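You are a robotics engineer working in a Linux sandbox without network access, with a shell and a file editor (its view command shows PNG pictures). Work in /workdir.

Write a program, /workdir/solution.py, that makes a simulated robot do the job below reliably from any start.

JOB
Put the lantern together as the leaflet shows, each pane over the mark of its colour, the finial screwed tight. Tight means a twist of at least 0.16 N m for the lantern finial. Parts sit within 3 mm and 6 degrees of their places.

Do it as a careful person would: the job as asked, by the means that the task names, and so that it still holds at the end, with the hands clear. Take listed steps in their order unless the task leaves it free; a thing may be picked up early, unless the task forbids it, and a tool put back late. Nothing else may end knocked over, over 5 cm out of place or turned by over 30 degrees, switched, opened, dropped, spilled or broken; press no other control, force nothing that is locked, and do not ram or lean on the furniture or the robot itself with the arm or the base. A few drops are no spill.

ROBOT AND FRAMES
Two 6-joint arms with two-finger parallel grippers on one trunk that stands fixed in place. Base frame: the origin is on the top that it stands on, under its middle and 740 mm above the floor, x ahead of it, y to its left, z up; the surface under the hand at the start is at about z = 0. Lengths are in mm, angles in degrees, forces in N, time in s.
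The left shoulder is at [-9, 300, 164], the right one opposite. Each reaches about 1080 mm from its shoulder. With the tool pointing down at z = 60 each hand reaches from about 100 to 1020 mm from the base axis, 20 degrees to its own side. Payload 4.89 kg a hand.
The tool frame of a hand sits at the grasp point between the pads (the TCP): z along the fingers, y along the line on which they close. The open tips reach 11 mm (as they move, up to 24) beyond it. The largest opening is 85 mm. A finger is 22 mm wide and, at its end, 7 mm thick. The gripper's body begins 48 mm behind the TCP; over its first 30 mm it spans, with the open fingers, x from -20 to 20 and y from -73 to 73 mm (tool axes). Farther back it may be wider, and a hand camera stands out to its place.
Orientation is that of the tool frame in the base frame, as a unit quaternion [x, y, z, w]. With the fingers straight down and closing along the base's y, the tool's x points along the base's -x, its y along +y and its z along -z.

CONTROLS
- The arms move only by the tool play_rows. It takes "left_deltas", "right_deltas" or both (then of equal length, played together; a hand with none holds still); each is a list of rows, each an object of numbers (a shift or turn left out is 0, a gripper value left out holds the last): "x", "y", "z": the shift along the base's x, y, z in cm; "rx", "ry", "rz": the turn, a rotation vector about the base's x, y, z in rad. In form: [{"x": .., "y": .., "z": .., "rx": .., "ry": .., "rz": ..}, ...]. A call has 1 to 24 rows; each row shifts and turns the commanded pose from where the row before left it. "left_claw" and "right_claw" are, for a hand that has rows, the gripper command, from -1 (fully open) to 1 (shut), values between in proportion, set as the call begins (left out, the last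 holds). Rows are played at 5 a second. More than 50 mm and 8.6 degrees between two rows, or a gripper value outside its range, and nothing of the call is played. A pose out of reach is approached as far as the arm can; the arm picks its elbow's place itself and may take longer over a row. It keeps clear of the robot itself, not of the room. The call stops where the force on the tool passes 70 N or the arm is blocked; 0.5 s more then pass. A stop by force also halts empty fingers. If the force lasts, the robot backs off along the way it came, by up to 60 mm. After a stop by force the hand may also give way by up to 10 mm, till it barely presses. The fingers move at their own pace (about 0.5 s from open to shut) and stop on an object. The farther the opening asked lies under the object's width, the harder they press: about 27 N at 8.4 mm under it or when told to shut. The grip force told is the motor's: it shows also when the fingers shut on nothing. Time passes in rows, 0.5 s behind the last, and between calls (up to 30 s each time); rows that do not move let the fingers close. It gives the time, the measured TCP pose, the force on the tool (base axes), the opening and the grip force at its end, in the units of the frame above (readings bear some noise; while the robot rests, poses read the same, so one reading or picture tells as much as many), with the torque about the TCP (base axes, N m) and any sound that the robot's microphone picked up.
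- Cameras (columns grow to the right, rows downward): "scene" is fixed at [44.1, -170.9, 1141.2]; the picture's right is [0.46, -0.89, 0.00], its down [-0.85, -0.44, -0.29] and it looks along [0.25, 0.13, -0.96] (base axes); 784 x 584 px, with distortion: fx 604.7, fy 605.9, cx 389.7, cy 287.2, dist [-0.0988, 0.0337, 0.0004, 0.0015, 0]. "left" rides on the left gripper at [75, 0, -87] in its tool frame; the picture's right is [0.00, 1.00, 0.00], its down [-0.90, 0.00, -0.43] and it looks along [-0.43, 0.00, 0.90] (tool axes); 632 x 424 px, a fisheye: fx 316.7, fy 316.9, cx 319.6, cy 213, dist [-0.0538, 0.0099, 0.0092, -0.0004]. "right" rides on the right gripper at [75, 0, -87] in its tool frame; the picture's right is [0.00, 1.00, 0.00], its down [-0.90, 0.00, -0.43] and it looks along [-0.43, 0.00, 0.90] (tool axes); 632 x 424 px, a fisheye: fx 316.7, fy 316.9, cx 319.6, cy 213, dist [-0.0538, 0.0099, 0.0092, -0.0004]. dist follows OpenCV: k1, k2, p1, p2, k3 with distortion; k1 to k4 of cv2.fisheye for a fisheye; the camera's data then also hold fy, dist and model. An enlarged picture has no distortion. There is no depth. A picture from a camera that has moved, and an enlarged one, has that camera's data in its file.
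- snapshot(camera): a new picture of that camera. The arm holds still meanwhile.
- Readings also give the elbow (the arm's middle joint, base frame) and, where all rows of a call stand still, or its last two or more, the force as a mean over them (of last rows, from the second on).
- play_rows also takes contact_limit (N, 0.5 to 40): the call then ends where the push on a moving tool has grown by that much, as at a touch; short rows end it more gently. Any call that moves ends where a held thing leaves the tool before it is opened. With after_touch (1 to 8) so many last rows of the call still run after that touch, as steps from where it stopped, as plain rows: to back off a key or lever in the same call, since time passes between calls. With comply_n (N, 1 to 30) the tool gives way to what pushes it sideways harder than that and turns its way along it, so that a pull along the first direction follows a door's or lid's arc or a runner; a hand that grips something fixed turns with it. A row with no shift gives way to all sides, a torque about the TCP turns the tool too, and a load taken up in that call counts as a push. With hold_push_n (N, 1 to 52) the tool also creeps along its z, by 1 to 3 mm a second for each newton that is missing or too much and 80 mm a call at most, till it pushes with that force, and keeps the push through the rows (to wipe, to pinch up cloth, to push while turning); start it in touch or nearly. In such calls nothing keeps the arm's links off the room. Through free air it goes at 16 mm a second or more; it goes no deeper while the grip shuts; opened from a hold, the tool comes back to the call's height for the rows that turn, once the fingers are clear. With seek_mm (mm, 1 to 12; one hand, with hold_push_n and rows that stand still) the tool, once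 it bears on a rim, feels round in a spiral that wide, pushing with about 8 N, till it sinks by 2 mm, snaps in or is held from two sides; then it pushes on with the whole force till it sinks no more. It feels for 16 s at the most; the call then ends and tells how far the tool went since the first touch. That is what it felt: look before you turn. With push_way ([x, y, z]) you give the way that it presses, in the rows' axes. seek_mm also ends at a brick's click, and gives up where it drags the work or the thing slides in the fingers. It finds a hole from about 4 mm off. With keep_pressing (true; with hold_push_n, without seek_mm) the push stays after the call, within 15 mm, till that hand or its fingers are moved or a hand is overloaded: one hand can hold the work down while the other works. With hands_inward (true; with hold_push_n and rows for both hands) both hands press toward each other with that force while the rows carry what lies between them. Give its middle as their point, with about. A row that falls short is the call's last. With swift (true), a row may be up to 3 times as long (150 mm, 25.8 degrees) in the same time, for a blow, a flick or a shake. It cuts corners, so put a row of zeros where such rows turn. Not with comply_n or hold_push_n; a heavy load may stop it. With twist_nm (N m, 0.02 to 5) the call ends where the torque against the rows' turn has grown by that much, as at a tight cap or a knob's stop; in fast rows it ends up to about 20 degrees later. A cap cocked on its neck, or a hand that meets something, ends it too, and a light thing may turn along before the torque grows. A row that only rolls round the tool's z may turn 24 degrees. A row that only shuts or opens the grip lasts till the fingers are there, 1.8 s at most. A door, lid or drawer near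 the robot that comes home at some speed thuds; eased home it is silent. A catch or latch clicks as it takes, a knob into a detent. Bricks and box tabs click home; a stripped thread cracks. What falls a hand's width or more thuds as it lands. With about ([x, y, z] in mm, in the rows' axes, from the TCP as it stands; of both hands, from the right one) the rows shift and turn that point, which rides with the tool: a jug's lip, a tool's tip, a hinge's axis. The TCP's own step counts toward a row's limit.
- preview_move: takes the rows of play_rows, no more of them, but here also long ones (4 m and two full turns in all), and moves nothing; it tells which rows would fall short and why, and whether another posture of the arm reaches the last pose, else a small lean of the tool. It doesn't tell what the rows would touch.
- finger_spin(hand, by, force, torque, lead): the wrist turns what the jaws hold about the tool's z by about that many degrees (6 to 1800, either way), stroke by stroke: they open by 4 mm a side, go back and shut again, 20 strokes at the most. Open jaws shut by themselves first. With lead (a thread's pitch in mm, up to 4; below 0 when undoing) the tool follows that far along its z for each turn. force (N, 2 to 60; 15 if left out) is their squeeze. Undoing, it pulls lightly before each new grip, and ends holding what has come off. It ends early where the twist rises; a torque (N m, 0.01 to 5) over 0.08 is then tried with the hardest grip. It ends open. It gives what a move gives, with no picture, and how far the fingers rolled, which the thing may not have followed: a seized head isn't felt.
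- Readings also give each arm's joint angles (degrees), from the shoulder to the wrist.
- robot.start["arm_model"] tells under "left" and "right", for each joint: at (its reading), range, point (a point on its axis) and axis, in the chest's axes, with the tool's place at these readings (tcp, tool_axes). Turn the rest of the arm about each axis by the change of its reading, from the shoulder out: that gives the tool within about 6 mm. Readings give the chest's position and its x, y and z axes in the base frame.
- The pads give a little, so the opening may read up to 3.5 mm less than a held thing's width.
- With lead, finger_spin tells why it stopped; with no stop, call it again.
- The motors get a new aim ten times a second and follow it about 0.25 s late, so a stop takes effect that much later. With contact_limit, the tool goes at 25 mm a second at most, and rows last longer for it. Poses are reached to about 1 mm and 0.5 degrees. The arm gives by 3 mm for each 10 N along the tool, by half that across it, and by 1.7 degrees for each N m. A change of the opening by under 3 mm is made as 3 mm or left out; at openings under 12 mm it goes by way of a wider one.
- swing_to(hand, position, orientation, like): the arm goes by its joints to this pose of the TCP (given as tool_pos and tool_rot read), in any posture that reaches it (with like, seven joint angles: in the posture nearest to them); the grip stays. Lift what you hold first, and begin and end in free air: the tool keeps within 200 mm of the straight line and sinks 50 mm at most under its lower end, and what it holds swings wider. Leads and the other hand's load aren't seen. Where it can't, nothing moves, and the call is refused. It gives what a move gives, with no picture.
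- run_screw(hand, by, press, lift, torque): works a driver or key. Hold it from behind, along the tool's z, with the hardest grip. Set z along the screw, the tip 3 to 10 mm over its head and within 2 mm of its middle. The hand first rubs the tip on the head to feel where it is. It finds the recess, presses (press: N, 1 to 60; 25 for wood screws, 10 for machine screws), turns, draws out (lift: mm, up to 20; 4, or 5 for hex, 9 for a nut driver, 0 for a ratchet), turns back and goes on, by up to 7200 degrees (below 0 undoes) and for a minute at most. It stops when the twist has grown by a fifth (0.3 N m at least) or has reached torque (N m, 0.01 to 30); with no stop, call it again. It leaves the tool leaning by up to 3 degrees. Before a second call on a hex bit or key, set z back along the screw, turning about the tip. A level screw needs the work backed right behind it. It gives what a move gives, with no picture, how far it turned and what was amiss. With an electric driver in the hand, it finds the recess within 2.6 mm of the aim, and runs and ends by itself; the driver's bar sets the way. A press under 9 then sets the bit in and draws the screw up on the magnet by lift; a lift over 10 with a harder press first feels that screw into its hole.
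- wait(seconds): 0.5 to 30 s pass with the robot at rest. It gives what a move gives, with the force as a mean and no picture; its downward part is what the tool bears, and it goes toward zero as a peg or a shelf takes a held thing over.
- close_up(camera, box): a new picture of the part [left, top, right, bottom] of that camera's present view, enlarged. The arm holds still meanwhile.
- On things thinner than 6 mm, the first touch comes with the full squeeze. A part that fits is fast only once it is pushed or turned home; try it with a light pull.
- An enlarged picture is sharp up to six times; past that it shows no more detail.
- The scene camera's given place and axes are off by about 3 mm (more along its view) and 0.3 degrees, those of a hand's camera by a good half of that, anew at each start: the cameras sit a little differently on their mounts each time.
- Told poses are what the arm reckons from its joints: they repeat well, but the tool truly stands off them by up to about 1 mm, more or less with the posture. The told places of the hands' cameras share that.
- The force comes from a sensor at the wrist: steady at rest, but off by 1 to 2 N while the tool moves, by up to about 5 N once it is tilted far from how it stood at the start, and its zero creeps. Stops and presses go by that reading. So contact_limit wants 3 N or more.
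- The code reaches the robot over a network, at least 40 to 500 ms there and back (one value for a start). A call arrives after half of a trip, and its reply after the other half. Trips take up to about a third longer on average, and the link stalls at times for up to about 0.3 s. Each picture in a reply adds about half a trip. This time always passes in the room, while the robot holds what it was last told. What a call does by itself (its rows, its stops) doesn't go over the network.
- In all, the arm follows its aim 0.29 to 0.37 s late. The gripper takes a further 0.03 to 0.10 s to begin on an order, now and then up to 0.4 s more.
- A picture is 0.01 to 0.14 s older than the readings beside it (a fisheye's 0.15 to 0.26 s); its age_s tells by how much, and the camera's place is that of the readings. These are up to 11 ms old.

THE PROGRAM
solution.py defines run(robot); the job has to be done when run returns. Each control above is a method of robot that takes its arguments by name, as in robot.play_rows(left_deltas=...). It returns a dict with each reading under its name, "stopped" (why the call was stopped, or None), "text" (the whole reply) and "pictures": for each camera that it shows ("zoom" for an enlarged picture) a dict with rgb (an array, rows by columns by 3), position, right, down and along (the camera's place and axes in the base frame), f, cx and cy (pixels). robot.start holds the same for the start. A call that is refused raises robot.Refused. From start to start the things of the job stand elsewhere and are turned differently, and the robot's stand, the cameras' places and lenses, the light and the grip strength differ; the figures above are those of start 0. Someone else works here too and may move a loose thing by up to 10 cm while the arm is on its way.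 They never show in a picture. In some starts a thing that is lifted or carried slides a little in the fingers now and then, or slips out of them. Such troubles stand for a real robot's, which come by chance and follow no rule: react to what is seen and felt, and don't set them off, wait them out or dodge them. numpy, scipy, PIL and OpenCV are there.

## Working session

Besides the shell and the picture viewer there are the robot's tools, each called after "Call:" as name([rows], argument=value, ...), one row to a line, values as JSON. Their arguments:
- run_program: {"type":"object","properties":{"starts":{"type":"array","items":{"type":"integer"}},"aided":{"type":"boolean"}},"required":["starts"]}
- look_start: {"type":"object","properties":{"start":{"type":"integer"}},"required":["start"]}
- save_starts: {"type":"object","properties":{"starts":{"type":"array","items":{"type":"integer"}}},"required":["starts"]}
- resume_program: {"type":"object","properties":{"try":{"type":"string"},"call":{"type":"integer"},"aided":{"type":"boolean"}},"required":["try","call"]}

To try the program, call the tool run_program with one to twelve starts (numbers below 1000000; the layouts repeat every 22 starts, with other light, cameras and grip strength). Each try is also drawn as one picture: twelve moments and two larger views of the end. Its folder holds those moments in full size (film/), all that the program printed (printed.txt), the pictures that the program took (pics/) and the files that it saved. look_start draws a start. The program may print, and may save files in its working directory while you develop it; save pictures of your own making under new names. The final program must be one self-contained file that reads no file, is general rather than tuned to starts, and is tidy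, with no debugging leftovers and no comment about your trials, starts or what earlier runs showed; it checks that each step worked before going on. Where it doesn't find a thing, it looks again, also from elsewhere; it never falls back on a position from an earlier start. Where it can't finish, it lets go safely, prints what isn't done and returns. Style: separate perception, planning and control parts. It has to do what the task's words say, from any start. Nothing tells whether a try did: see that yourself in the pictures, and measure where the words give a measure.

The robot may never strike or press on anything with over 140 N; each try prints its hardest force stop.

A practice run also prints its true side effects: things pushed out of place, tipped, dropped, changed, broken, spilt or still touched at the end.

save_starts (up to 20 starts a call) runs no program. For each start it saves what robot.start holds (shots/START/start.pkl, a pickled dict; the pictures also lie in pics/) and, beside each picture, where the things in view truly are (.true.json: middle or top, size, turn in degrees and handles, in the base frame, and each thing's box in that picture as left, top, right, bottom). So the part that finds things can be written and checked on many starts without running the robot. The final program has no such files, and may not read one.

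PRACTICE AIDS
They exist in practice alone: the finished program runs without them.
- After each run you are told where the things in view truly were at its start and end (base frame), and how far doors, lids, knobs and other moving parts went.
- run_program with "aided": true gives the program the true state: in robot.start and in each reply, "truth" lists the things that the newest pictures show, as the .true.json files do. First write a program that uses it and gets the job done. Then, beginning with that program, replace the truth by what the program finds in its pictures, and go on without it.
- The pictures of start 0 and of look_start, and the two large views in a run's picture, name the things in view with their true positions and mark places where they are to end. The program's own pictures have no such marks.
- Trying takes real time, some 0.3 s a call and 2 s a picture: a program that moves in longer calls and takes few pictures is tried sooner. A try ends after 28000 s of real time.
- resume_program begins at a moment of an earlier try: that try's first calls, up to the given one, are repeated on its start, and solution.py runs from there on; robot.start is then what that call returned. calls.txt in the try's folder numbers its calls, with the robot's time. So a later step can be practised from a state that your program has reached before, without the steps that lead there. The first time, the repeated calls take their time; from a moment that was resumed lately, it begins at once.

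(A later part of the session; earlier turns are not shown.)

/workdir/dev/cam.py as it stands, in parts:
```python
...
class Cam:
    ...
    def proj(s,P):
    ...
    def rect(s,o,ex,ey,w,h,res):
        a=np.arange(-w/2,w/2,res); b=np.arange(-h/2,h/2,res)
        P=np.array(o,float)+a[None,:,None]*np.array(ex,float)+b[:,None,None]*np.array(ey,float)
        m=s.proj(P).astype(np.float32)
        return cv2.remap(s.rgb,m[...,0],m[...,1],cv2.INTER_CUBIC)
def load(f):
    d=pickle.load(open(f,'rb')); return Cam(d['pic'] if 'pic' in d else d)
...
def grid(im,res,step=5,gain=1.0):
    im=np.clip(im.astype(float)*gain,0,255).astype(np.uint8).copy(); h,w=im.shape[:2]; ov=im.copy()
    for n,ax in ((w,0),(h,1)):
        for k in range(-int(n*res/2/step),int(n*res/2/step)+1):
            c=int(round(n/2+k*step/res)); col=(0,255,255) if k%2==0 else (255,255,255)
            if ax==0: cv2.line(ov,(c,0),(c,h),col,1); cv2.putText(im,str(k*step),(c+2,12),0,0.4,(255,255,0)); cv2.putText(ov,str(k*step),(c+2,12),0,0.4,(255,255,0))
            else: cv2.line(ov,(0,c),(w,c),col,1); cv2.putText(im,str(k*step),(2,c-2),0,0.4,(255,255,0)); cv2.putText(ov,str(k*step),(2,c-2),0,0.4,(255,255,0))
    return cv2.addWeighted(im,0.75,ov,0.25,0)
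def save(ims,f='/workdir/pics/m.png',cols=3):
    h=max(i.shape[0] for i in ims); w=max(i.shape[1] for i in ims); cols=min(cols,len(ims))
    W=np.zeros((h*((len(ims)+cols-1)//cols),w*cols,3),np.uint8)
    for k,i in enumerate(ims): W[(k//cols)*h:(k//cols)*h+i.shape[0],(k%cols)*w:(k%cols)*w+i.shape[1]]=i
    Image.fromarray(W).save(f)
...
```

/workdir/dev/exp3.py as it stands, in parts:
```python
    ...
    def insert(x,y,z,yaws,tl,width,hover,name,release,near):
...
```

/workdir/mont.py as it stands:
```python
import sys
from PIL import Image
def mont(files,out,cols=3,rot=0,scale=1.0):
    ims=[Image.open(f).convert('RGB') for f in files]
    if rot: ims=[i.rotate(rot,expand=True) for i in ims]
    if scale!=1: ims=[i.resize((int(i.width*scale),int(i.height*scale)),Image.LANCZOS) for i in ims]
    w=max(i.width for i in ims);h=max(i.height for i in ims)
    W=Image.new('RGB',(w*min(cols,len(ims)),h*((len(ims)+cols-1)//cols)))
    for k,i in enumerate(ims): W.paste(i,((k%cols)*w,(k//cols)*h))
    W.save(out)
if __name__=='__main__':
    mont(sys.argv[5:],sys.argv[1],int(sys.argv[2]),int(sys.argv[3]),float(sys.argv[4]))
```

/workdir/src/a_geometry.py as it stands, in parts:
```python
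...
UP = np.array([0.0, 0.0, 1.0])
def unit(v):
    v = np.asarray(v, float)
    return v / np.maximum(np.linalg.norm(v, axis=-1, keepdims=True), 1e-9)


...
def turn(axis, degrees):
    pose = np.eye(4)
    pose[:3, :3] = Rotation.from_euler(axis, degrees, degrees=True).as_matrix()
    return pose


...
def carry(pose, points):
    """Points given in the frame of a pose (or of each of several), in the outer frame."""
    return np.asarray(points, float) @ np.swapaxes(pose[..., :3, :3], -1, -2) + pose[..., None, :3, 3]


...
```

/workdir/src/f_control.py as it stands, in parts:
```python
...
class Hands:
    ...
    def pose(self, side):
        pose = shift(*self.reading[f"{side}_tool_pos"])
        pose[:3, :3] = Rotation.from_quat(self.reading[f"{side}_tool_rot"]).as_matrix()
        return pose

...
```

Call:
run_program(starts=[1,2,3,4,5,6,7,8,9,10], aided=true)

```text
start 1: the program ran to its end; ended at 66 s after 46 calls; force stops 0; side effects: ln pane2 is still touched; picture: runs/020_start1/film.png
truly, at the start (base frame, mm): lantern frame middle [188.0, -96.0, 58.0], turned 95.0 degrees; lantern pane middle [202.0, -342.0, 58.0], turned -8.0 degrees; lantern pane middle [189.0, 106.0, 58.0], turned 3.0 degrees; lantern roof middle [272.0, 370.0, 61.0], turned 97.0 degrees; lantern pane middle [191.0, 58.0, 58.0], turned 3.0 degrees; lantern pane middle [208.0, -295.0, 58.0], turned -8.0 degrees; lantern candle middle [309.0, -133.0, 36.0], turned -14.0 degrees; lantern pane middle [186.0, 154.0, 58.0], turned 3.0 degrees; lantern pane middle [196.0, -390.0, 58.0], turned -8.0 degrees; lantern pane middle [184.0, 202.0, 58.0], turned 3.0 degrees; candle cup middle [328.0, -290.0, 15.0], turned -146.0 degrees; lantern pane middle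 [189.0, -437.0, 58.0], turned -8.0 degrees; lantern finial middle [326.0, -610.0, 13.0], turned 41.0 degrees; leaflet middle [549.0, -13.0, 133.0], turned -102.0 degrees
truly, at the end (base frame, mm): lantern frame middle [188.0, -96.0, 58.0], turned 95.0 degrees; lantern pane middle [202.0, -342.0, 58.0], turned -8.0 degrees; lantern pane middle [189.0, 106.0, 58.0], turned 3.0 degrees; lantern roof middle [272.0, 370.0, 61.0], turned 97.0 degrees; lantern pane middle [191.0, 58.0, 58.0], turned 3.0 degrees; lantern pane middle [208.0, -295.0, 58.0], turned -8.0 degrees; lantern candle middle [309.0, -133.0, 36.0], turned -14.0 degrees; lantern pane middle [186.0, 154.0, 58.0], turned 3.0 degrees; lantern pane middle [196.0, -390.0, 58.0], turned -8.0 degrees; lantern pane middle [184.0, 202.0, 82.0], turned 3.0 degrees; candle cup middle [328.0, -290.0, 15.0], turned -146.0 degrees; lantern dome middle [38.0, -544.0, 17.0], turned 40.0 degrees; lantern pane middle [189.0, -437.0, 58.0], turned -8.0 degrees; lantern finial middle [326.0, -610.0, 13.0], turned 41.0 degrees; pane holder middle [188.0, 130.0, 14.0], turned -87.0 degrees; leaflet middle [549.0, -13.0, 133.0], turned -102.0 degrees
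['pane', 'cup'] pane#4.3 d=[ 0.3 -0.5  6.   0. ] w=4.1

start 2: the program ran to its end; ended at 153 s after 96 calls; force stops 0; side effects: ln dome on the floor; picture: runs/020_start2/film.png
truly, at the start (base frame, mm): lantern frame middle [286.0, -203.0, 58.0], turned -144.0 degrees; lantern pane middle [270.0, -415.0, 58.0], turned -2.0 degrees; lantern pane middle [351.0, -3.0, 58.0], turned 14.0 degrees; lantern roof middle [186.0, 151.0, 61.0], turned 0.0 degrees; lantern pane middle [363.0, -50.0, 58.0], turned 14.0 degrees; lantern pane middle [272.0, -367.0, 58.0], turned -2.0 degrees; lantern candle middle [196.0, -604.0, 36.0], turned 70.0 degrees; lantern pane middle [339.0, 43.0, 58.0], turned 14.0 degrees; lantern pane middle [268.0, -463.0, 58.0], turned -2.0 degrees; lantern pane middle [327.0, 90.0, 58.0], turned 14.0 degrees; candle cup middle [364.0, -516.0, 15.0], turned 56.0 degrees; lantern dome middle [387.0, -745.0, 17.0], turned -25.0 degrees; lantern pane middle [266.0, -511.0, 58.0], turned -2.0 degrees; lantern finial middle [371.0, -599.0, 13.0], turned -151.0 degrees; leaflet middle [531.0, -102.0, 133.0], turned -86.0 degrees; pane holder middle [345.0, 20.0, 14.0], turned -76.0 degrees
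truly, at the end (base frame, mm): lantern frame middle [286.0, -203.0, 58.0], turned -144.0 degrees; lantern pane middle [270.0, -415.0, 58.0], turned -2.0 degrees; lantern roof middle [186.0, 151.0, 61.0], turned 0.0 degrees; lantern pane middle [272.0, -367.0, 58.0], turned -2.0 degrees; lantern candle middle [196.0, -604.0, 36.0], turned 70.0 degrees; lantern pane middle [339.0, 43.0, 58.0], turned 14.0 degrees; lantern pane middle [268.0, -463.0, 58.0], turned -2.0 degrees; lantern pane middle [327.0, 89.0, 58.0], turned 14.0 degrees; candle cup middle [364.0, -516.0, 15.0], turned 56.0 degrees; lantern dome middle [287.0, -1008.0, -671.0], turned -45.0 degrees; lantern pane middle [266.0, -511.0, 58.0], turned -2.0 degrees; lantern finial middle [371.0, -599.0, 13.0], turned -151.0 degrees; pane holder middle [269.0, -439.0, 14.0], turned -92.0 degrees
['pane', 'dome'] dome#3.0 d=[  -0.8 -155.3  128.3   64. ] w=1.9 stopped in row 4 (right hand): the held thing left the tool; the commanded pose is now the measured one

start 3: the program ran to its end; ended at 178 s after 126 calls; force stops 0; side effects: none; picture: runs/020_start3/film.png
truly, at the start (base frame, mm): lantern frame middle [404.0, 7.0, 58.0], turned 4.0 degrees; lantern pane middle [138.0, -178.0, 58.0], turned 23.0 degrees; lantern pane middle [246.0, 109.0, 58.0], turned 8.0 degrees; lantern roof middle [359.0, 456.0, 61.0], turned -108.0 degrees; lantern pane middle [253.0, 62.0, 58.0], turned 8.0 degrees; lantern pane middle [120.0, -133.0, 58.0], turned 23.0 degrees; lantern candle middle [369.0, -303.0, 36.0], turned 153.0 degrees; lantern pane middle [240.0, 157.0, 58.0], turned 8.0 degrees; lantern pane middle [157.0, -222.0, 58.0], turned 23.0 degrees; lantern pane middle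 [233.0, 204.0, 58.0], turned 8.0 degrees; candle cup middle [362.0, -426.0, 15.0], turned -70.0 degrees; lantern dome middle [323.0, -125.0, 17.0], turned -3.0 degrees; lantern pane middle [175.0, -266.0, 58.0], turned 23.0 degrees; lantern finial middle [497.0, -372.0, 13.0], turned -56.0 degrees; leaflet middle [648.0, -33.0, 133.0], turned -91.0 degrees; pane holder middle [243.0, 133.0, 14.0], turned -82.0 degrees
truly, at the end (base frame, mm): lantern frame middle [404.0, 7.0, 58.0], turned 4.0 degrees; lantern pane middle [137.0, -181.0, 58.0], turned 23.0 degrees; lantern pane middle [246.0, 109.0, 58.0], turned 8.0 degrees; lantern roof middle [359.0, 456.0, 61.0], turned -108.0 degrees; lantern pane middle [253.0, 62.0, 58.0], turned 8.0 degrees; lantern pane middle [120.0, -133.0, 58.0], turned 23.0 degrees; lantern candle middle [367.0, -303.0, 36.0], turned 151.0 degrees; lantern pane middle [240.0, 157.0, 58.0], turned 8.0 degrees; lantern pane middle [157.0, -222.0, 58.0], turned 23.0 degrees; lantern pane middle [233.0, 204.0, 58.0], turned 8.0 degrees; candle cup middle [362.0, -426.0, 15.0], turned -70.0 degrees; lantern dome middle [323.0, -125.0, 17.0], turned -3.0 degrees; lantern pane middle [175.0, -266.0, 58.0], turned 23.0 degrees; lantern finial middle [497.0, -372.0, 13.0], turned -56.0 degrees; pane holder middle [243.0, 133.0, 14.0], turned -82.0 degrees
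['pane', 'candle']

start 4: the program ran to its end; ended at 133 s after 80 calls; force stops 0; side effects: none; picture: runs/020_start4/film.png
truly, at the start (base frame, mm): lantern frame middle [304.0, -140.0, 58.0], turned 58.0 degrees; lantern pane middle [324.0, -355.0, 58.0], turned 28.0 degrees; lantern pane middle [288.0, 61.0, 58.0], turned -7.0 degrees; lantern roof middle [355.0, 335.0, 61.0], turned 87.0 degrees; lantern pane middle [282.0, 13.0, 58.0], turned -7.0 degrees; lantern pane middle [302.0, -313.0, 58.0], turned 28.0 degrees; lantern candle middle [196.0, -361.0, 36.0], turned 25.0 degrees; lantern pane middle [294.0, 108.0, 58.0], turned -7.0 degrees; lantern pane middle [347.0, -397.0, 58.0], turned 28.0 degrees; lantern pane middle [300.0, 156.0, 58.0], turned -7.0 degrees; candle cup middle [187.0, -581.0, 15.0], turned 129.0 degrees; lantern dome middle [472.0, -647.0, 17.0], turned 51.0 degrees; lantern pane middle [369.0, -440.0, 58.0], turned 28.0 degrees; lantern finial middle [258.0, -634.0, 13.0], turned -7.0 degrees; leaflet middle [585.0, -106.0, 133.0], turned -93.0 degrees; pane holder middle [336.0, -376.0, 14.0], turned -62.0 degrees
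truly, at the end (base frame, mm): lantern frame middle [304.0, -140.0, 58.0], turned 58.0 degrees; lantern pane middle [324.0, -355.0, 58.0], turned 28.0 degrees; lantern pane middle [288.0, 61.0, 58.0], turned -7.0 degrees; lantern roof middle [355.0, 335.0, 61.0], turned 87.0 degrees; lantern pane middle [282.0, 13.0, 58.0], turned -7.0 degrees; lantern pane middle [302.0, -313.0, 58.0], turned 28.0 degrees; lantern candle middle [196.0, -361.0, 36.0], turned 25.0 degrees; lantern pane middle [294.0, 108.0, 58.0], turned -7.0 degrees; lantern pane middle [347.0, -397.0, 58.0], turned 28.0 degrees; lantern pane middle [298.0, 156.0, 58.0], turned -7.0 degrees; candle cup middle [187.0, -581.0, 15.0], turned 129.0 degrees; lantern dome middle [460.0, -495.0, 17.0], turned 128.0 degrees; lantern pane middle [369.0, -440.0, 58.0], turned 28.0 degrees; lantern finial middle [258.0, -634.0, 13.0], turned -7.0 degrees; pane holder middle [336.0, -376.0, 14.0], turned -62.0 degrees; pane holder middle [291.0, 84.0, 14.0], turned -97.0 degrees
['pane', 'dome'] dome#1.0 d=[  99.  -124.2  130.2   41. ] w=0.0 stopped in row 4 (right hand): the held thing left the tool; the commanded pose is now the measured one

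start 5: the program ran to its end; ended at 160 s after 96 calls; force stops 0; side effects: none; picture: runs/020_start5/film.png
truly, at the start (base frame, mm): lantern frame middle [287.0, 85.0, 58.0], turned -95.0 degrees; lantern pane middle [340.0, -95.0, 58.0], turned -11.0 degrees; lantern pane middle [205.0, 276.0, 58.0], turned -10.0 degrees; lantern roof middle [363.0, 527.0, 61.0], turned -8.0 degrees; lantern pane middle [196.0, 229.0, 58.0], turned -10.0 degrees; lantern pane middle [349.0, -47.0, 58.0], turned -11.0 degrees; lantern candle middle [198.0, -367.0, 36.0], turned 54.0 degrees; lantern pane middle [213.0, 323.0, 58.0], turned -10.0 degrees; lantern pane middle [331.0, -142.0, 58.0], turned -11.0 degrees; lantern pane middle [222.0, 370.0, 58.0], turned -10.0 degrees; candle cup middle [519.0, -87.0, 15.0], turned -39.0 degrees; lantern dome middle [300.0, -390.0, 17.0], turned -73.0 degrees; lantern pane middle [323.0, -189.0, 58.0], turned -11.0 degrees; lantern finial middle [115.0, -183.0, 13.0], turned 64.0 degrees; leaflet middle [607.0, 186.0, 133.0], turned -82.0 degrees; pane holder middle [336.0, -118.0, 14.0], turned -101.0 degrees
truly, at the end (base frame, mm): lantern frame middle [287.0, 85.0, 58.0], turned -95.0 degrees; lantern pane middle [340.0, -95.0, 58.0], turned -11.0 degrees; lantern pane middle [205.0, 276.0, 58.0], turned -10.0 degrees; lantern roof middle [363.0, 527.0, 61.0], turned -8.0 degrees; lantern pane middle [196.0, 229.0, 58.0], turned -10.0 degrees; lantern pane middle [349.0, -47.0, 58.0], turned -11.0 degrees; lantern candle middle [198.0, -367.0, 36.0], turned 54.0 degrees; lantern pane middle [213.0, 323.0, 58.0], turned -10.0 degrees; lantern pane middle [332.0, -142.0, 58.0], turned -11.0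 degrees; lantern pane middle [222.0, 370.0, 58.0], turned -10.0 degrees; candle cup middle [520.0, -133.0, 18.0], turned 7.0 degrees; lantern dome middle [300.0, -390.0, 17.0], turned -73.0 degrees; lantern pane middle [321.0, -189.0, 58.0], turned -11.0 degrees; lantern finial middle [115.0, -183.0, 13.0], turned 64.0 degrees; pane holder middle [336.0, -118.0, 14.0], turned -101.0 degrees; leaflet middle [607.0, 186.0, 133.0], turned -82.0 degrees
['pane', 'cup'] cup#3.0 d=[-29.7 -34.3 136.3  91. ] w=0.0 stopped in row 4 (left hand): the held thing left the tool; the commanded pose is now the measured one

start 6: the program ran to its end; ended at 219 s after 126 calls; force stops 0; side effects: none; picture: runs/020_start6/film.png
truly, at the start (base frame, mm): lantern frame middle [313.0, 198.0, 58.0], turned 6.0 degrees; lantern pane middle [249.0, 21.0, 58.0], turned 36.0 degrees; lantern pane middle [388.0, 386.0, 58.0], turned 9.0 degrees; lantern roof middle [305.0, 673.0, 61.0], turned 93.0 degrees; lantern pane middle [396.0, 339.0, 58.0], turned 9.0 degrees; lantern pane middle [221.0, 60.0, 58.0], turned 36.0 degrees; lantern candle middle [166.0, -269.0, 36.0], turned 171.0 degrees; lantern pane middle [381.0, 434.0, 58.0], turned 9.0 degrees; lantern pane middle [277.0, -18.0, 58.0], turned 36.0 degrees; lantern pane middle [374.0, 481.0, 58.0], turned 9.0 degrees; candle cup middle [414.0, -194.0, 15.0], turned 87.0 degrees; lantern dome middle [334.0, -322.0, 17.0], turned 4.0 degrees; lantern pane middle [305.0, -57.0, 58.0], turned 36.0 degrees; lantern finial middle [493.0, -6.0, 13.0], turned -3.0 degrees; pane holder middle [385.0, 410.0, 14.0], turned -81.0 degrees; leaflet middle [607.0, 317.0, 133.0], turned -108.0 degrees
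truly, at the end (base frame, mm): lantern frame middle [313.0, 198.0, 58.0], turned 6.0 degrees; lantern pane middle [249.0, 21.0, 58.0], turned 36.0 degrees; lantern pane middle [388.0, 386.0, 58.0], turned 9.0 degrees; lantern roof middle [305.0, 673.0, 61.0], turned 93.0 degrees; lantern pane middle [394.0, 339.0, 58.0], turned 9.0 degrees; lantern pane middle [221.0, 60.0, 58.0], turned 36.0 degrees; lantern candle middle [166.0, -269.0, 36.0], turned 171.0 degrees; lantern pane middle [381.0, 434.0, 58.0], turned 9.0 degrees; lantern pane middle [277.0, -18.0, 58.0], turned 36.0 degrees; lantern pane middle [374.0, 481.0, 58.0], turned 9.0 degrees; candle cup middle [414.0, -194.0, 15.0], turned 87.0 degrees; lantern dome middle [331.0, -322.0, 17.0], turned 4.0 degrees; lantern pane middle [305.0, -57.0, 58.0], turned 36.0 degrees; lantern finial middle [493.0, -6.0, 13.0], turned -3.0 degrees; pane holder middle [385.0, 410.0, 14.0], turned -81.0 degrees; leaflet middle [607.0, 317.0, 133.0], turned -108.0 degrees
['pane', 'dome']

start 7: the program ran to its end; ended at 150 s after 88 calls; force stops 0; side effects: none; picture: runs/020_start7/film.png
truly, at the start (base frame, mm): lantern frame middle [243.0, 174.0, 58.0], turned -86.0 degrees; lantern pane middle [280.0, 3.0, 58.0], turned -3.0 degrees; lantern pane middle [187.0, 360.0, 58.0], turned -16.0 degrees; lantern roof middle [193.0, 654.0, 61.0], turned 84.0 degrees; lantern pane middle [174.0, 313.0, 58.0], turned -16.0 degrees; lantern pane middle [282.0, 51.0, 58.0], turned -3.0 degrees; lantern candle middle [324.0, -238.0, 36.0], turned 141.0 degrees; lantern pane middle [200.0, 406.0, 58.0], turned -16.0 degrees; lantern pane middle [278.0, -45.0, 58.0], turned -3.0 degrees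; lantern pane middle [213.0, 452.0, 58.0], turned -16.0 degrees; candle cup middle [489.0, -9.0, 15.0], turned -163.0 degrees; lantern dome middle [416.0, -206.0, 17.0], turned 170.0 degrees; lantern pane middle [275.0, -93.0, 58.0], turned -3.0 degrees; lantern finial middle [85.0, -2.0, 13.0], turned -136.0 degrees; pane holder middle [194.0, 383.0, 14.0], turned -106.0 degrees; leaflet middle [530.0, 323.0, 133.0], turned -93.0 degrees
truly, at the end (base frame, mm): lantern frame middle [243.0, 174.0, 58.0], turned -86.0 degrees; lantern pane middle [280.0, 3.0, 58.0], turned -3.0 degrees; lantern pane middle [187.0, 360.0, 58.0], turned -16.0 degrees; lantern roof middle [193.0, 654.0, 61.0], turned 84.0 degrees; lantern pane middle [174.0, 313.0, 58.0], turned -16.0 degrees; lantern pane middle [283.0, 50.0, 58.0], turned -3.0 degrees; lantern candle middle [324.0, -238.0, 36.0], turned 141.0 degrees; lantern pane middle [200.0, 406.0, 58.0], turned -16.0 degrees; lantern pane middle [278.0, -45.0, 58.0], turned -3.0 degrees; lantern pane middle [213.0, 452.0, 58.0], turned -16.0 degrees; candle cup middle [497.0, -44.0, 18.0], turned -176.0 degrees; lantern dome middle [416.0, -206.0, 17.0], turned 170.0 degrees; lantern pane middle [275.0, -93.0, 58.0], turned -3.0 degrees; lantern finial middle [85.0, -2.0, 13.0], turned -136.0 degrees; pane holder middle [279.0, -21.0, 14.0], turned -93.0 degrees; leaflet middle [530.0, 323.0, 133.0], turned -93.0 degrees
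['pane', 'cup'] cup#2.0 d=[  0.8 -35.6 135.6  90. ] w=0.0 stopped in row 4 (right hand): the held thing left the tool; the commanded pose is now the measured one

start 8: the program ran to its end; ended at 59 s after 38 calls; force stops 0; side effects: ln pane7 is still touched; picture: runs/020_start8/film.png
truly, at the start (base frame, mm): lantern frame middle [280.0, -78.0, 58.0], turned 82.0 degrees; lantern pane middle [275.0, -251.0, 58.0], turned 0.0 degrees; lantern pane middle [267.0, 178.0, 58.0], turned -15.0 degrees; lantern roof middle [423.0, 419.0, 61.0], turned -126.0 degrees; lantern pane middle [254.0, 132.0, 58.0], turned -15.0 degrees; lantern pane middle [275.0, -203.0, 58.0], turned 0.0 degrees; lantern candle middle [385.0, -209.0, 36.0], turned 134.0 degrees; lantern pane middle [279.0, 225.0, 58.0], turned -15.0 degrees; lantern pane middle [275.0, -299.0, 58.0], turned 0.0 degrees; lantern pane middle [291.0, 271.0, 58.0], turned -15.0 degrees; candle cup middle [129.0, -306.0, 15.0], turned 25.0 degrees; lantern dome middle [479.0, -443.0, 17.0], turned -113.0 degrees; lantern pane middle [275.0, -347.0, 58.0], turned 0.0 degrees; lantern finial middle [309.0, -515.0, 13.0], turned 100.0 degrees; leaflet middle [610.0, 26.0, 133.0], turned -99.0 degrees; pane holder middle [273.0, 201.0, 14.0], turned -105.0 degrees
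truly, at the end (base frame, mm): lantern frame middle [280.0, -78.0, 58.0], turned 82.0 degrees; lantern pane middle [275.0, -251.0, 58.0], turned 0.0 degrees; lantern pane middle [267.0, 178.0, 58.0], turned -15.0 degrees; lantern roof middle [423.0, 419.0, 61.0], turned -126.0 degrees; lantern pane middle [254.0, 132.0, 58.0], turned -15.0 degrees; lantern pane middle [275.0, -203.0, 58.0], turned 0.0 degrees; lantern candle middle [385.0, -209.0, 36.0], turned 134.0 degrees; lantern pane middle [278.0, 225.0, 85.0], turned -15.0 degrees; lantern pane middle [275.0, -299.0, 58.0], turned 0.0 degrees; lantern pane middle [291.0, 271.0, 58.0], turned -15.0 degrees; candle cup middle [129.0, -306.0, 15.0], turned 25.0 degrees; lantern dome middle [479.0, -443.0, 17.0], turned -113.0 degrees; lantern pane middle [275.0, -347.0, 58.0], turned 0.0 degrees; lantern finial middle [309.0, -515.0, 13.0], turned 100.0 degrees; pane holder middle [273.0, 201.0, 14.0], turned -105.0 degrees; leaflet middle [610.0, 26.0, 133.0], turned -99.0 degrees
['pane', 'candle'] pane#3.1 d=[0.1 0.6 3.1 0. ] w=3.9

start 9: the program ran to its end; ended at 169 s after 115 calls; force stops 0; side effects: ln cup is still touched; picture: runs/020_start9/film.png
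truly, at the start (base frame, mm): lantern frame middle [343.0, -117.0, 58.0], turned -8.0 degrees; lantern pane middle [280.0, -299.0, 58.0], turned -4.0 degrees; lantern pane middle [332.0, 78.0, 58.0], turned 12.0 degrees; lantern roof middle [350.0, 364.0, 61.0], turned -94.0 degrees; lantern pane middle [342.0, 31.0, 58.0], turned 12.0 degrees; lantern pane middle [283.0, -251.0, 58.0], turned -4.0 degrees; lantern candle middle [455.0, -266.0, 36.0], turned 150.0 degrees; lantern pane middle [322.0, 125.0, 58.0], turned 12.0 degrees; lantern pane middle [277.0, -347.0, 58.0], turned -4.0 degrees; lantern pane middle [312.0, 172.0, 58.0], turned 12.0 degrees; candle cup middle [368.0, -331.0, 15.0], turned -6.0 degrees; lantern dome middle [183.0, -211.0, 17.0], turned -103.0 degrees; lantern pane middle [274.0, -395.0, 58.0], turned -4.0 degrees; lantern finial middle [300.0, -448.0, 13.0], turned 88.0 degrees; leaflet middle [639.0, -108.0, 133.0], turned -97.0 degrees; pane holder middle [327.0, 101.0, 14.0], turned -78.0 degrees
truly, at the end (base frame, mm): lantern frame middle [343.0, -117.0, 58.0], turned -8.0 degrees; lantern pane middle [280.0, -299.0, 58.0], turned -4.0 degrees; lantern pane middle [332.0, 78.0, 58.0], turned 12.0 degrees; lantern roof middle [350.0, 364.0, 61.0], turned -94.0 degrees; lantern pane middle [342.0, 31.0, 58.0], turned 12.0 degrees; lantern pane middle [280.0, -251.0, 58.0], turned -4.0 degrees; lantern candle middle [455.0, -266.0, 36.0], turned 150.0 degrees; lantern pane middle [322.0, 125.0, 58.0], turned 12.0 degrees; lantern pane middle [277.0, -347.0, 58.0], turned -4.0 degrees; lantern pane middle [312.0, 172.0, 58.0], turned 12.0 degrees; candle cup middle [364.0, -330.0, 44.0], turned -6.0 degrees; lantern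 dome middle [183.0, -211.0, 17.0], turned -103.0 degrees; lantern pane middle [274.0, -395.0, 58.0], turned -4.0 degrees; lantern finial middle [300.0, -448.0, 13.0], turned 88.0 degrees; pane holder middle [279.0, -323.0, 14.0], turned -94.0 degrees; leaflet middle [639.0, -108.0, 133.0], turned -97.0 degrees
['pane', 'cup'] cup#5.0 d=[ 0.5 -0.7  2.  -1. ] w=34.0

start 10: the program ran to its end; ended at 118 s after 65 calls; force stops 0; side effects: none; picture: runs/020_start10/film.png
truly, at the start (base frame, mm): lantern frame middle [218.0, 208.0, 58.0], turned 55.0 degrees; lantern pane middle [224.0, -7.0, 58.0], turned -6.0 degrees; lantern pane middle [275.0, 401.0, 58.0], turned 0.0 degrees; lantern roof middle [200.0, 649.0, 61.0], turned 7.0 degrees; lantern pane middle [275.0, 353.0, 58.0], turned 0.0 degrees; lantern pane middle [229.0, 40.0, 58.0], turned -6.0 degrees; lantern candle middle [510.0, -313.0, 36.0], turned 9.0 degrees; lantern pane middle [275.0, 449.0, 58.0], turned 0.0 degrees; lantern pane middle [219.0, -55.0, 58.0], turned -6.0 degrees; lantern pane middle [275.0, 497.0, 58.0], turned 0.0 degrees; candle cup middle [499.0, -39.0, 15.0], turned 178.0 degrees; lantern dome middle [417.0, -226.0, 17.0], turned -39.0 degrees; lantern pane middle [215.0, -103.0, 58.0], turned -6.0 degrees; lantern finial middle [412.0, 8.0, 13.0], turned -43.0 degrees; pane holder middle [275.0, 425.0, 14.0], turned -90.0 degrees; leaflet middle [578.0, 296.0, 133.0], turned -104.0 degrees
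truly, at the end (base frame, mm): lantern frame middle [218.0, 208.0, 58.0], turned 55.0 degrees; lantern pane middle [224.0, -8.0, 58.0], turned -6.0 degrees; lantern pane middle [275.0, 401.0, 58.0], turned 0.0 degrees; lantern roof middle [200.0, 649.0, 61.0], turned 7.0 degrees; lantern pane middle [275.0, 353.0, 58.0], turned 0.0 degrees; lantern pane middle [230.0, 40.0, 58.0], turned -6.0 degrees; lantern candle middle [510.0, -313.0, 36.0], turned 9.0 degrees; lantern pane middle [275.0, 449.0, 58.0], turned 0.0 degrees; lantern pane middle [219.0, -55.0, 58.0], turned -6.0 degrees; lantern pane middle [275.0, 497.0, 58.0], turned 0.0 degrees; candle cup middle [499.0, -39.0, 15.0], turned 178.0 degrees; lantern dome middle [417.0, -226.0, 17.0], turned -39.0 degrees; lantern pane middle [215.0, -103.0, 58.0], turned -6.0 degrees; lantern finial middle [412.0, 8.0, 13.0], turned -43.0 degrees; leaflet middle [578.0, 296.0, 133.0], turned -104.0 degrees; pane holder middle [222.0, -31.0, 14.0], turned -96.0 degrees
['pane', 'dome']
```

```bash
cd /workdir; python3 mont.py pics/m.png 4 0 0.6 runs/020_start{2,4,5,7}/slip1.png
tail -5 runs/020_start5/calls.txt; ls runs/020_start5/film
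```

```text
92 154.3 s play_rows
93 155.5 s play_rows
94 157.2 s play_rows
95 158.9 s play_rows
96 159.3 s close_up
00_0s.png
01_12s.png
02_22s.png
03_41s.png
04_54s.png
05_68s.png
06_82s.png
07_95s.png
08_107s.png
09_127s.png
10_144s.png
11_160s.png
```

View /workdir/pics/m.png

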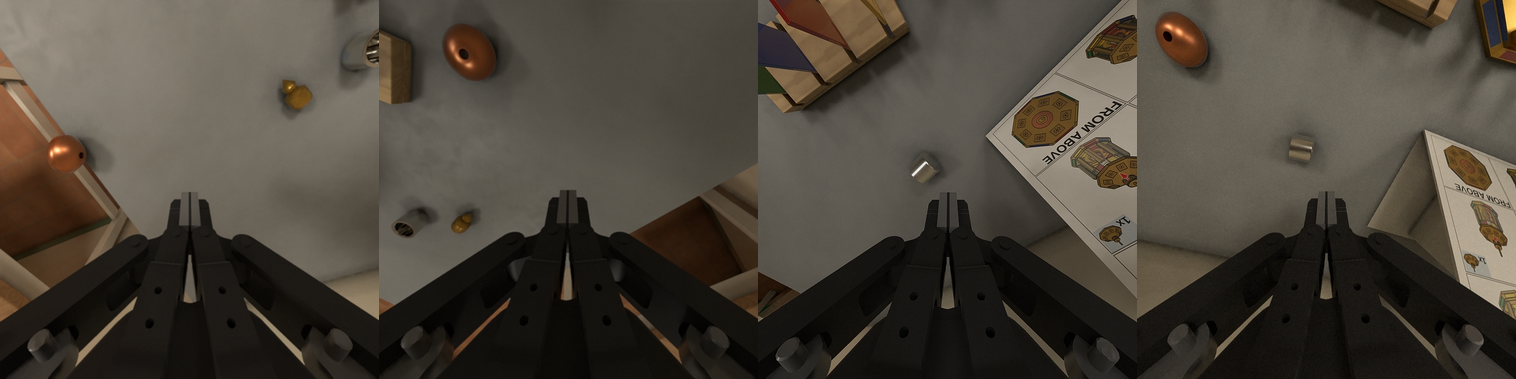

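```bash
cd /workdir; ls runs/020_start1/pics; cat runs/020_start1/pics/*_left.json | head -c 700; python3 mont.py pics/m.png 4 0 0.7 runs/020_start{1,2,3,4,5,6}/pics/*[1-9]_{left,right}.png 2>&1 | tail -1
```

```text
000_left.json
000_left.png
000_right.json
000_right.png
000_scene.json
000_scene.png
003_left.json
003_left.png
004_right.json
004_right.png
008_zoom.json
008_zoom.png
057_zoom.json
057_zoom.png
{"position": [471.6, 128.2, 388.3], "right": [-0.0, 1.0, -0.0015], "down": [0.9033, 0.0007, 0.429], "along": [0.429, -0.0013, -0.9033], "f": 316.7, "cx": 319.6, "cy": 213.0, "fy": 316.9, "dist": [-0.0538, 0.0099, 0.0092, -0.0004], "model": "fisheye", "age_s": 0.255}{"position": [262.5, 193.8, 539.7], "right": [0.0264, 0.9919, 0.1246], "down": [0.9992, -0.0297, 0.0241], "along": [0.0276, 0.1238, -0.9919], "f": 316.7, "cx": 319.6, "cy": 213.0, "fy": 316.9, "dist": [-0.0538, 0.0099, 0.0092, -0.0004], "model": "fisheye", "age_s": 0.237}
```

View /workdir/pics/m.png

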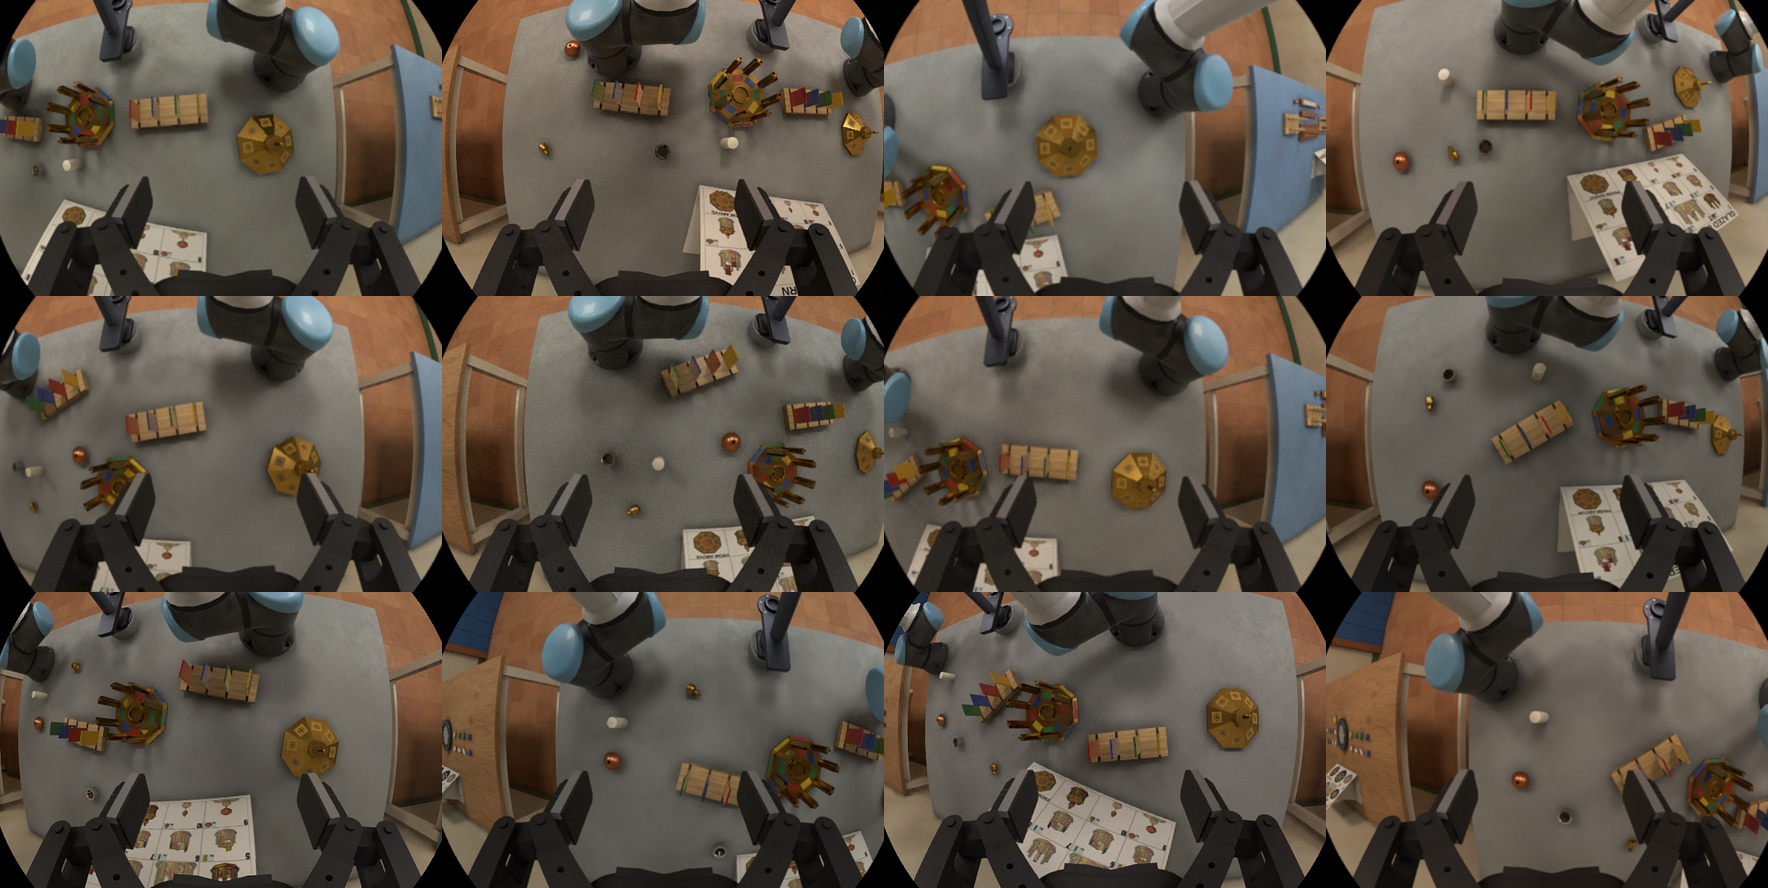

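```bash
cd /workdir; cat >> src/a_geometry.py <<'E'


@dataclass
class Edges:
    """Short pieces of a surface's edges: middles, vectors, the normals on both sides, and which are sharp."""
    points: np.ndarray
    vectors: np.ndarray
    normals: np.ndarray
    sharp: np.ndarray

    @classmethod
    def cut(cls, starts, ends, normals, sharp, spacing):
        counts = np.ceil(np.linalg.norm(ends - starts, axis=1) / spacing).astype(int)
        edge = np.repeat(np.arange(len(counts)), counts)
        vectors = (ends - starts)[edge] / counts[edge, None]
        piece = np.arange(len(edge)) - (np.cumsum(counts) - counts)[edge] + 0.5
        return cls(starts[edge] + piece[:, None] * vectors, vectors, normals[edge], sharp[edge])

    @classmethod
    def skin(cls, rings, spacing=1.5):
        """The edges of the surface through rings of corners, each anticlockwise, from the bottom up."""
        onward = np.roll(rings, -1, axis=1)
        cap = np.broadcast_to(UP, rings[:1].shape)
        faces = np.concatenate([-cap, unit(np.cross(onward[1:] - rings[:-1], rings[1:] - onward[:-1])), cap])
        normals = np.concatenate([np.stack([faces[:-1], faces[1:]], -2),
                                  np.stack([np.roll(faces, 1, axis=1), faces], -2)[1:-1]])
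        sharp = (normals[..., 0, :] * normals[..., 1, :]).sum(-1) < 0.85
        sharp[[0, len(rings) - 1]] = True
        return cls.cut(np.concatenate([rings, rings[:-1]]).reshape(-1, 3), np.concatenate([onward, rings[1:]]).reshape(-1, 3),
                       normals.reshape(-1, 2, 3), sharp.ravel(), spacing)

    @classmethod
    def lathe(cls, profile, facets=72):
        """The edges of a turned part, from its (radius, height) profile; with few facets, radii are apothems."""
        bearings = (np.arange(facets) + 0.5) * 2 * np.pi / facets
        around = np.stack([np.cos(bearings), np.sin(bearings), 0 * bearings], -1) / np.cos(np.pi / facets)
        return cls.skin(np.array([r * around + z * UP for r, z in profile]))

    @classmethod
    def block(cls, x, y, z, spacing=1.0):
        return cls.skin(np.array([[(x, -y, h), (x, y, h), (-x, y, h), (-x, -y, h)] for h in (0, z)], float), spacing)

    @classmethod
    def marking(cls, corners, spacing=1.5):
        """The outline of a flat patch, its corners anticlockwise as seen."""
        corners = np.array(corners, float)
        normal = unit(np.cross(corners[1] - corners[0], corners[2] - corners[1]))
        return cls.cut(corners, np.roll(corners, -1, axis=0), np.tile(normal, (len(corners), 2, 1)),
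                       np.ones(len(corners), bool), spacing)

    def __add__(self, other):
        return Edges(*(np.concatenate(pair) for pair in zip(vars(self).values(), vars(other).values())))

    def __getitem__(self, chosen):
        return Edges(*(values[chosen] for values in vars(self).values()))

    def at(self, pose):
        return Edges(carry(pose, self.points), self.vectors @ pose[:3, :3].T, self.normals @ pose[:3, :3].T, self.sharp)

    def facing(self, eye):
        """The pieces that show from there: sharp edges at the front, and the outline."""
        front = ((eye - self.points)[:, None] * self.normals).sum(-1) > 0
        return self[np.where(self.sharp, front.any(1), front[:, 0] != front[:, 1])]


def eightfold(shape):
    """A shape and its copies at every 45 degrees about z."""
    return sum((shape.at(turn("z", 45 * k)) for k in range(1, 8)), shape)
E
cat > dev/ov.py <<'E'
import sys; sys.path.insert(0,'/workdir/dev')
exec(open('/workdir/src/a_geometry.py').read())
from cam import *
def draw(c,E,pose,col=(0,255,0),im=None):
    im=c.rgb.copy() if im is None else im
    e=E.at(pose).facing(c.pos)
    for u,v in c.proj(e.points): cv2.circle(im,(int(round(u*4)),int(round(v*4))),3,col,-1,cv2.LINE_AA,2)
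    return im
E
python3 - <<'E'
exec(open('/workdir/dev/ov.py').read())
ims=[]
# side rectifications
for f,o,w,h,res in (('004_start0/dome_side',(472,-248,17),70,70,0.11),('005_start0/roof_side',(186,239,55),180,140,0.28),('005_start0/roof_top',None,0,0,0)):
    c=load(f'/workdir/runs/{f}.pkl'); print(f,c.pos,c.R[:,2])
    if o:
        d=np.array(o)-c.pos; ex=unit(np.cross(d,UP)); ims.append(grid(c.rect(o,ex,-UP,w,h,res),res,5 if w<100 else 10,1.3))
    else: ims.append(c.rgb)
save(ims)
E
```

```text
004_start0/dome_side [ 553.9 -475.   157.8] [-0.29260827  0.81482463 -0.50044104]
005_start0/roof_side [476.9 368.7 145. ] [-0.88132554 -0.39697185 -0.25627846]
005_start0/roof_top [185.7 238.7 339.5] [-0.00157552 -0.00214093 -0.99999647]
```

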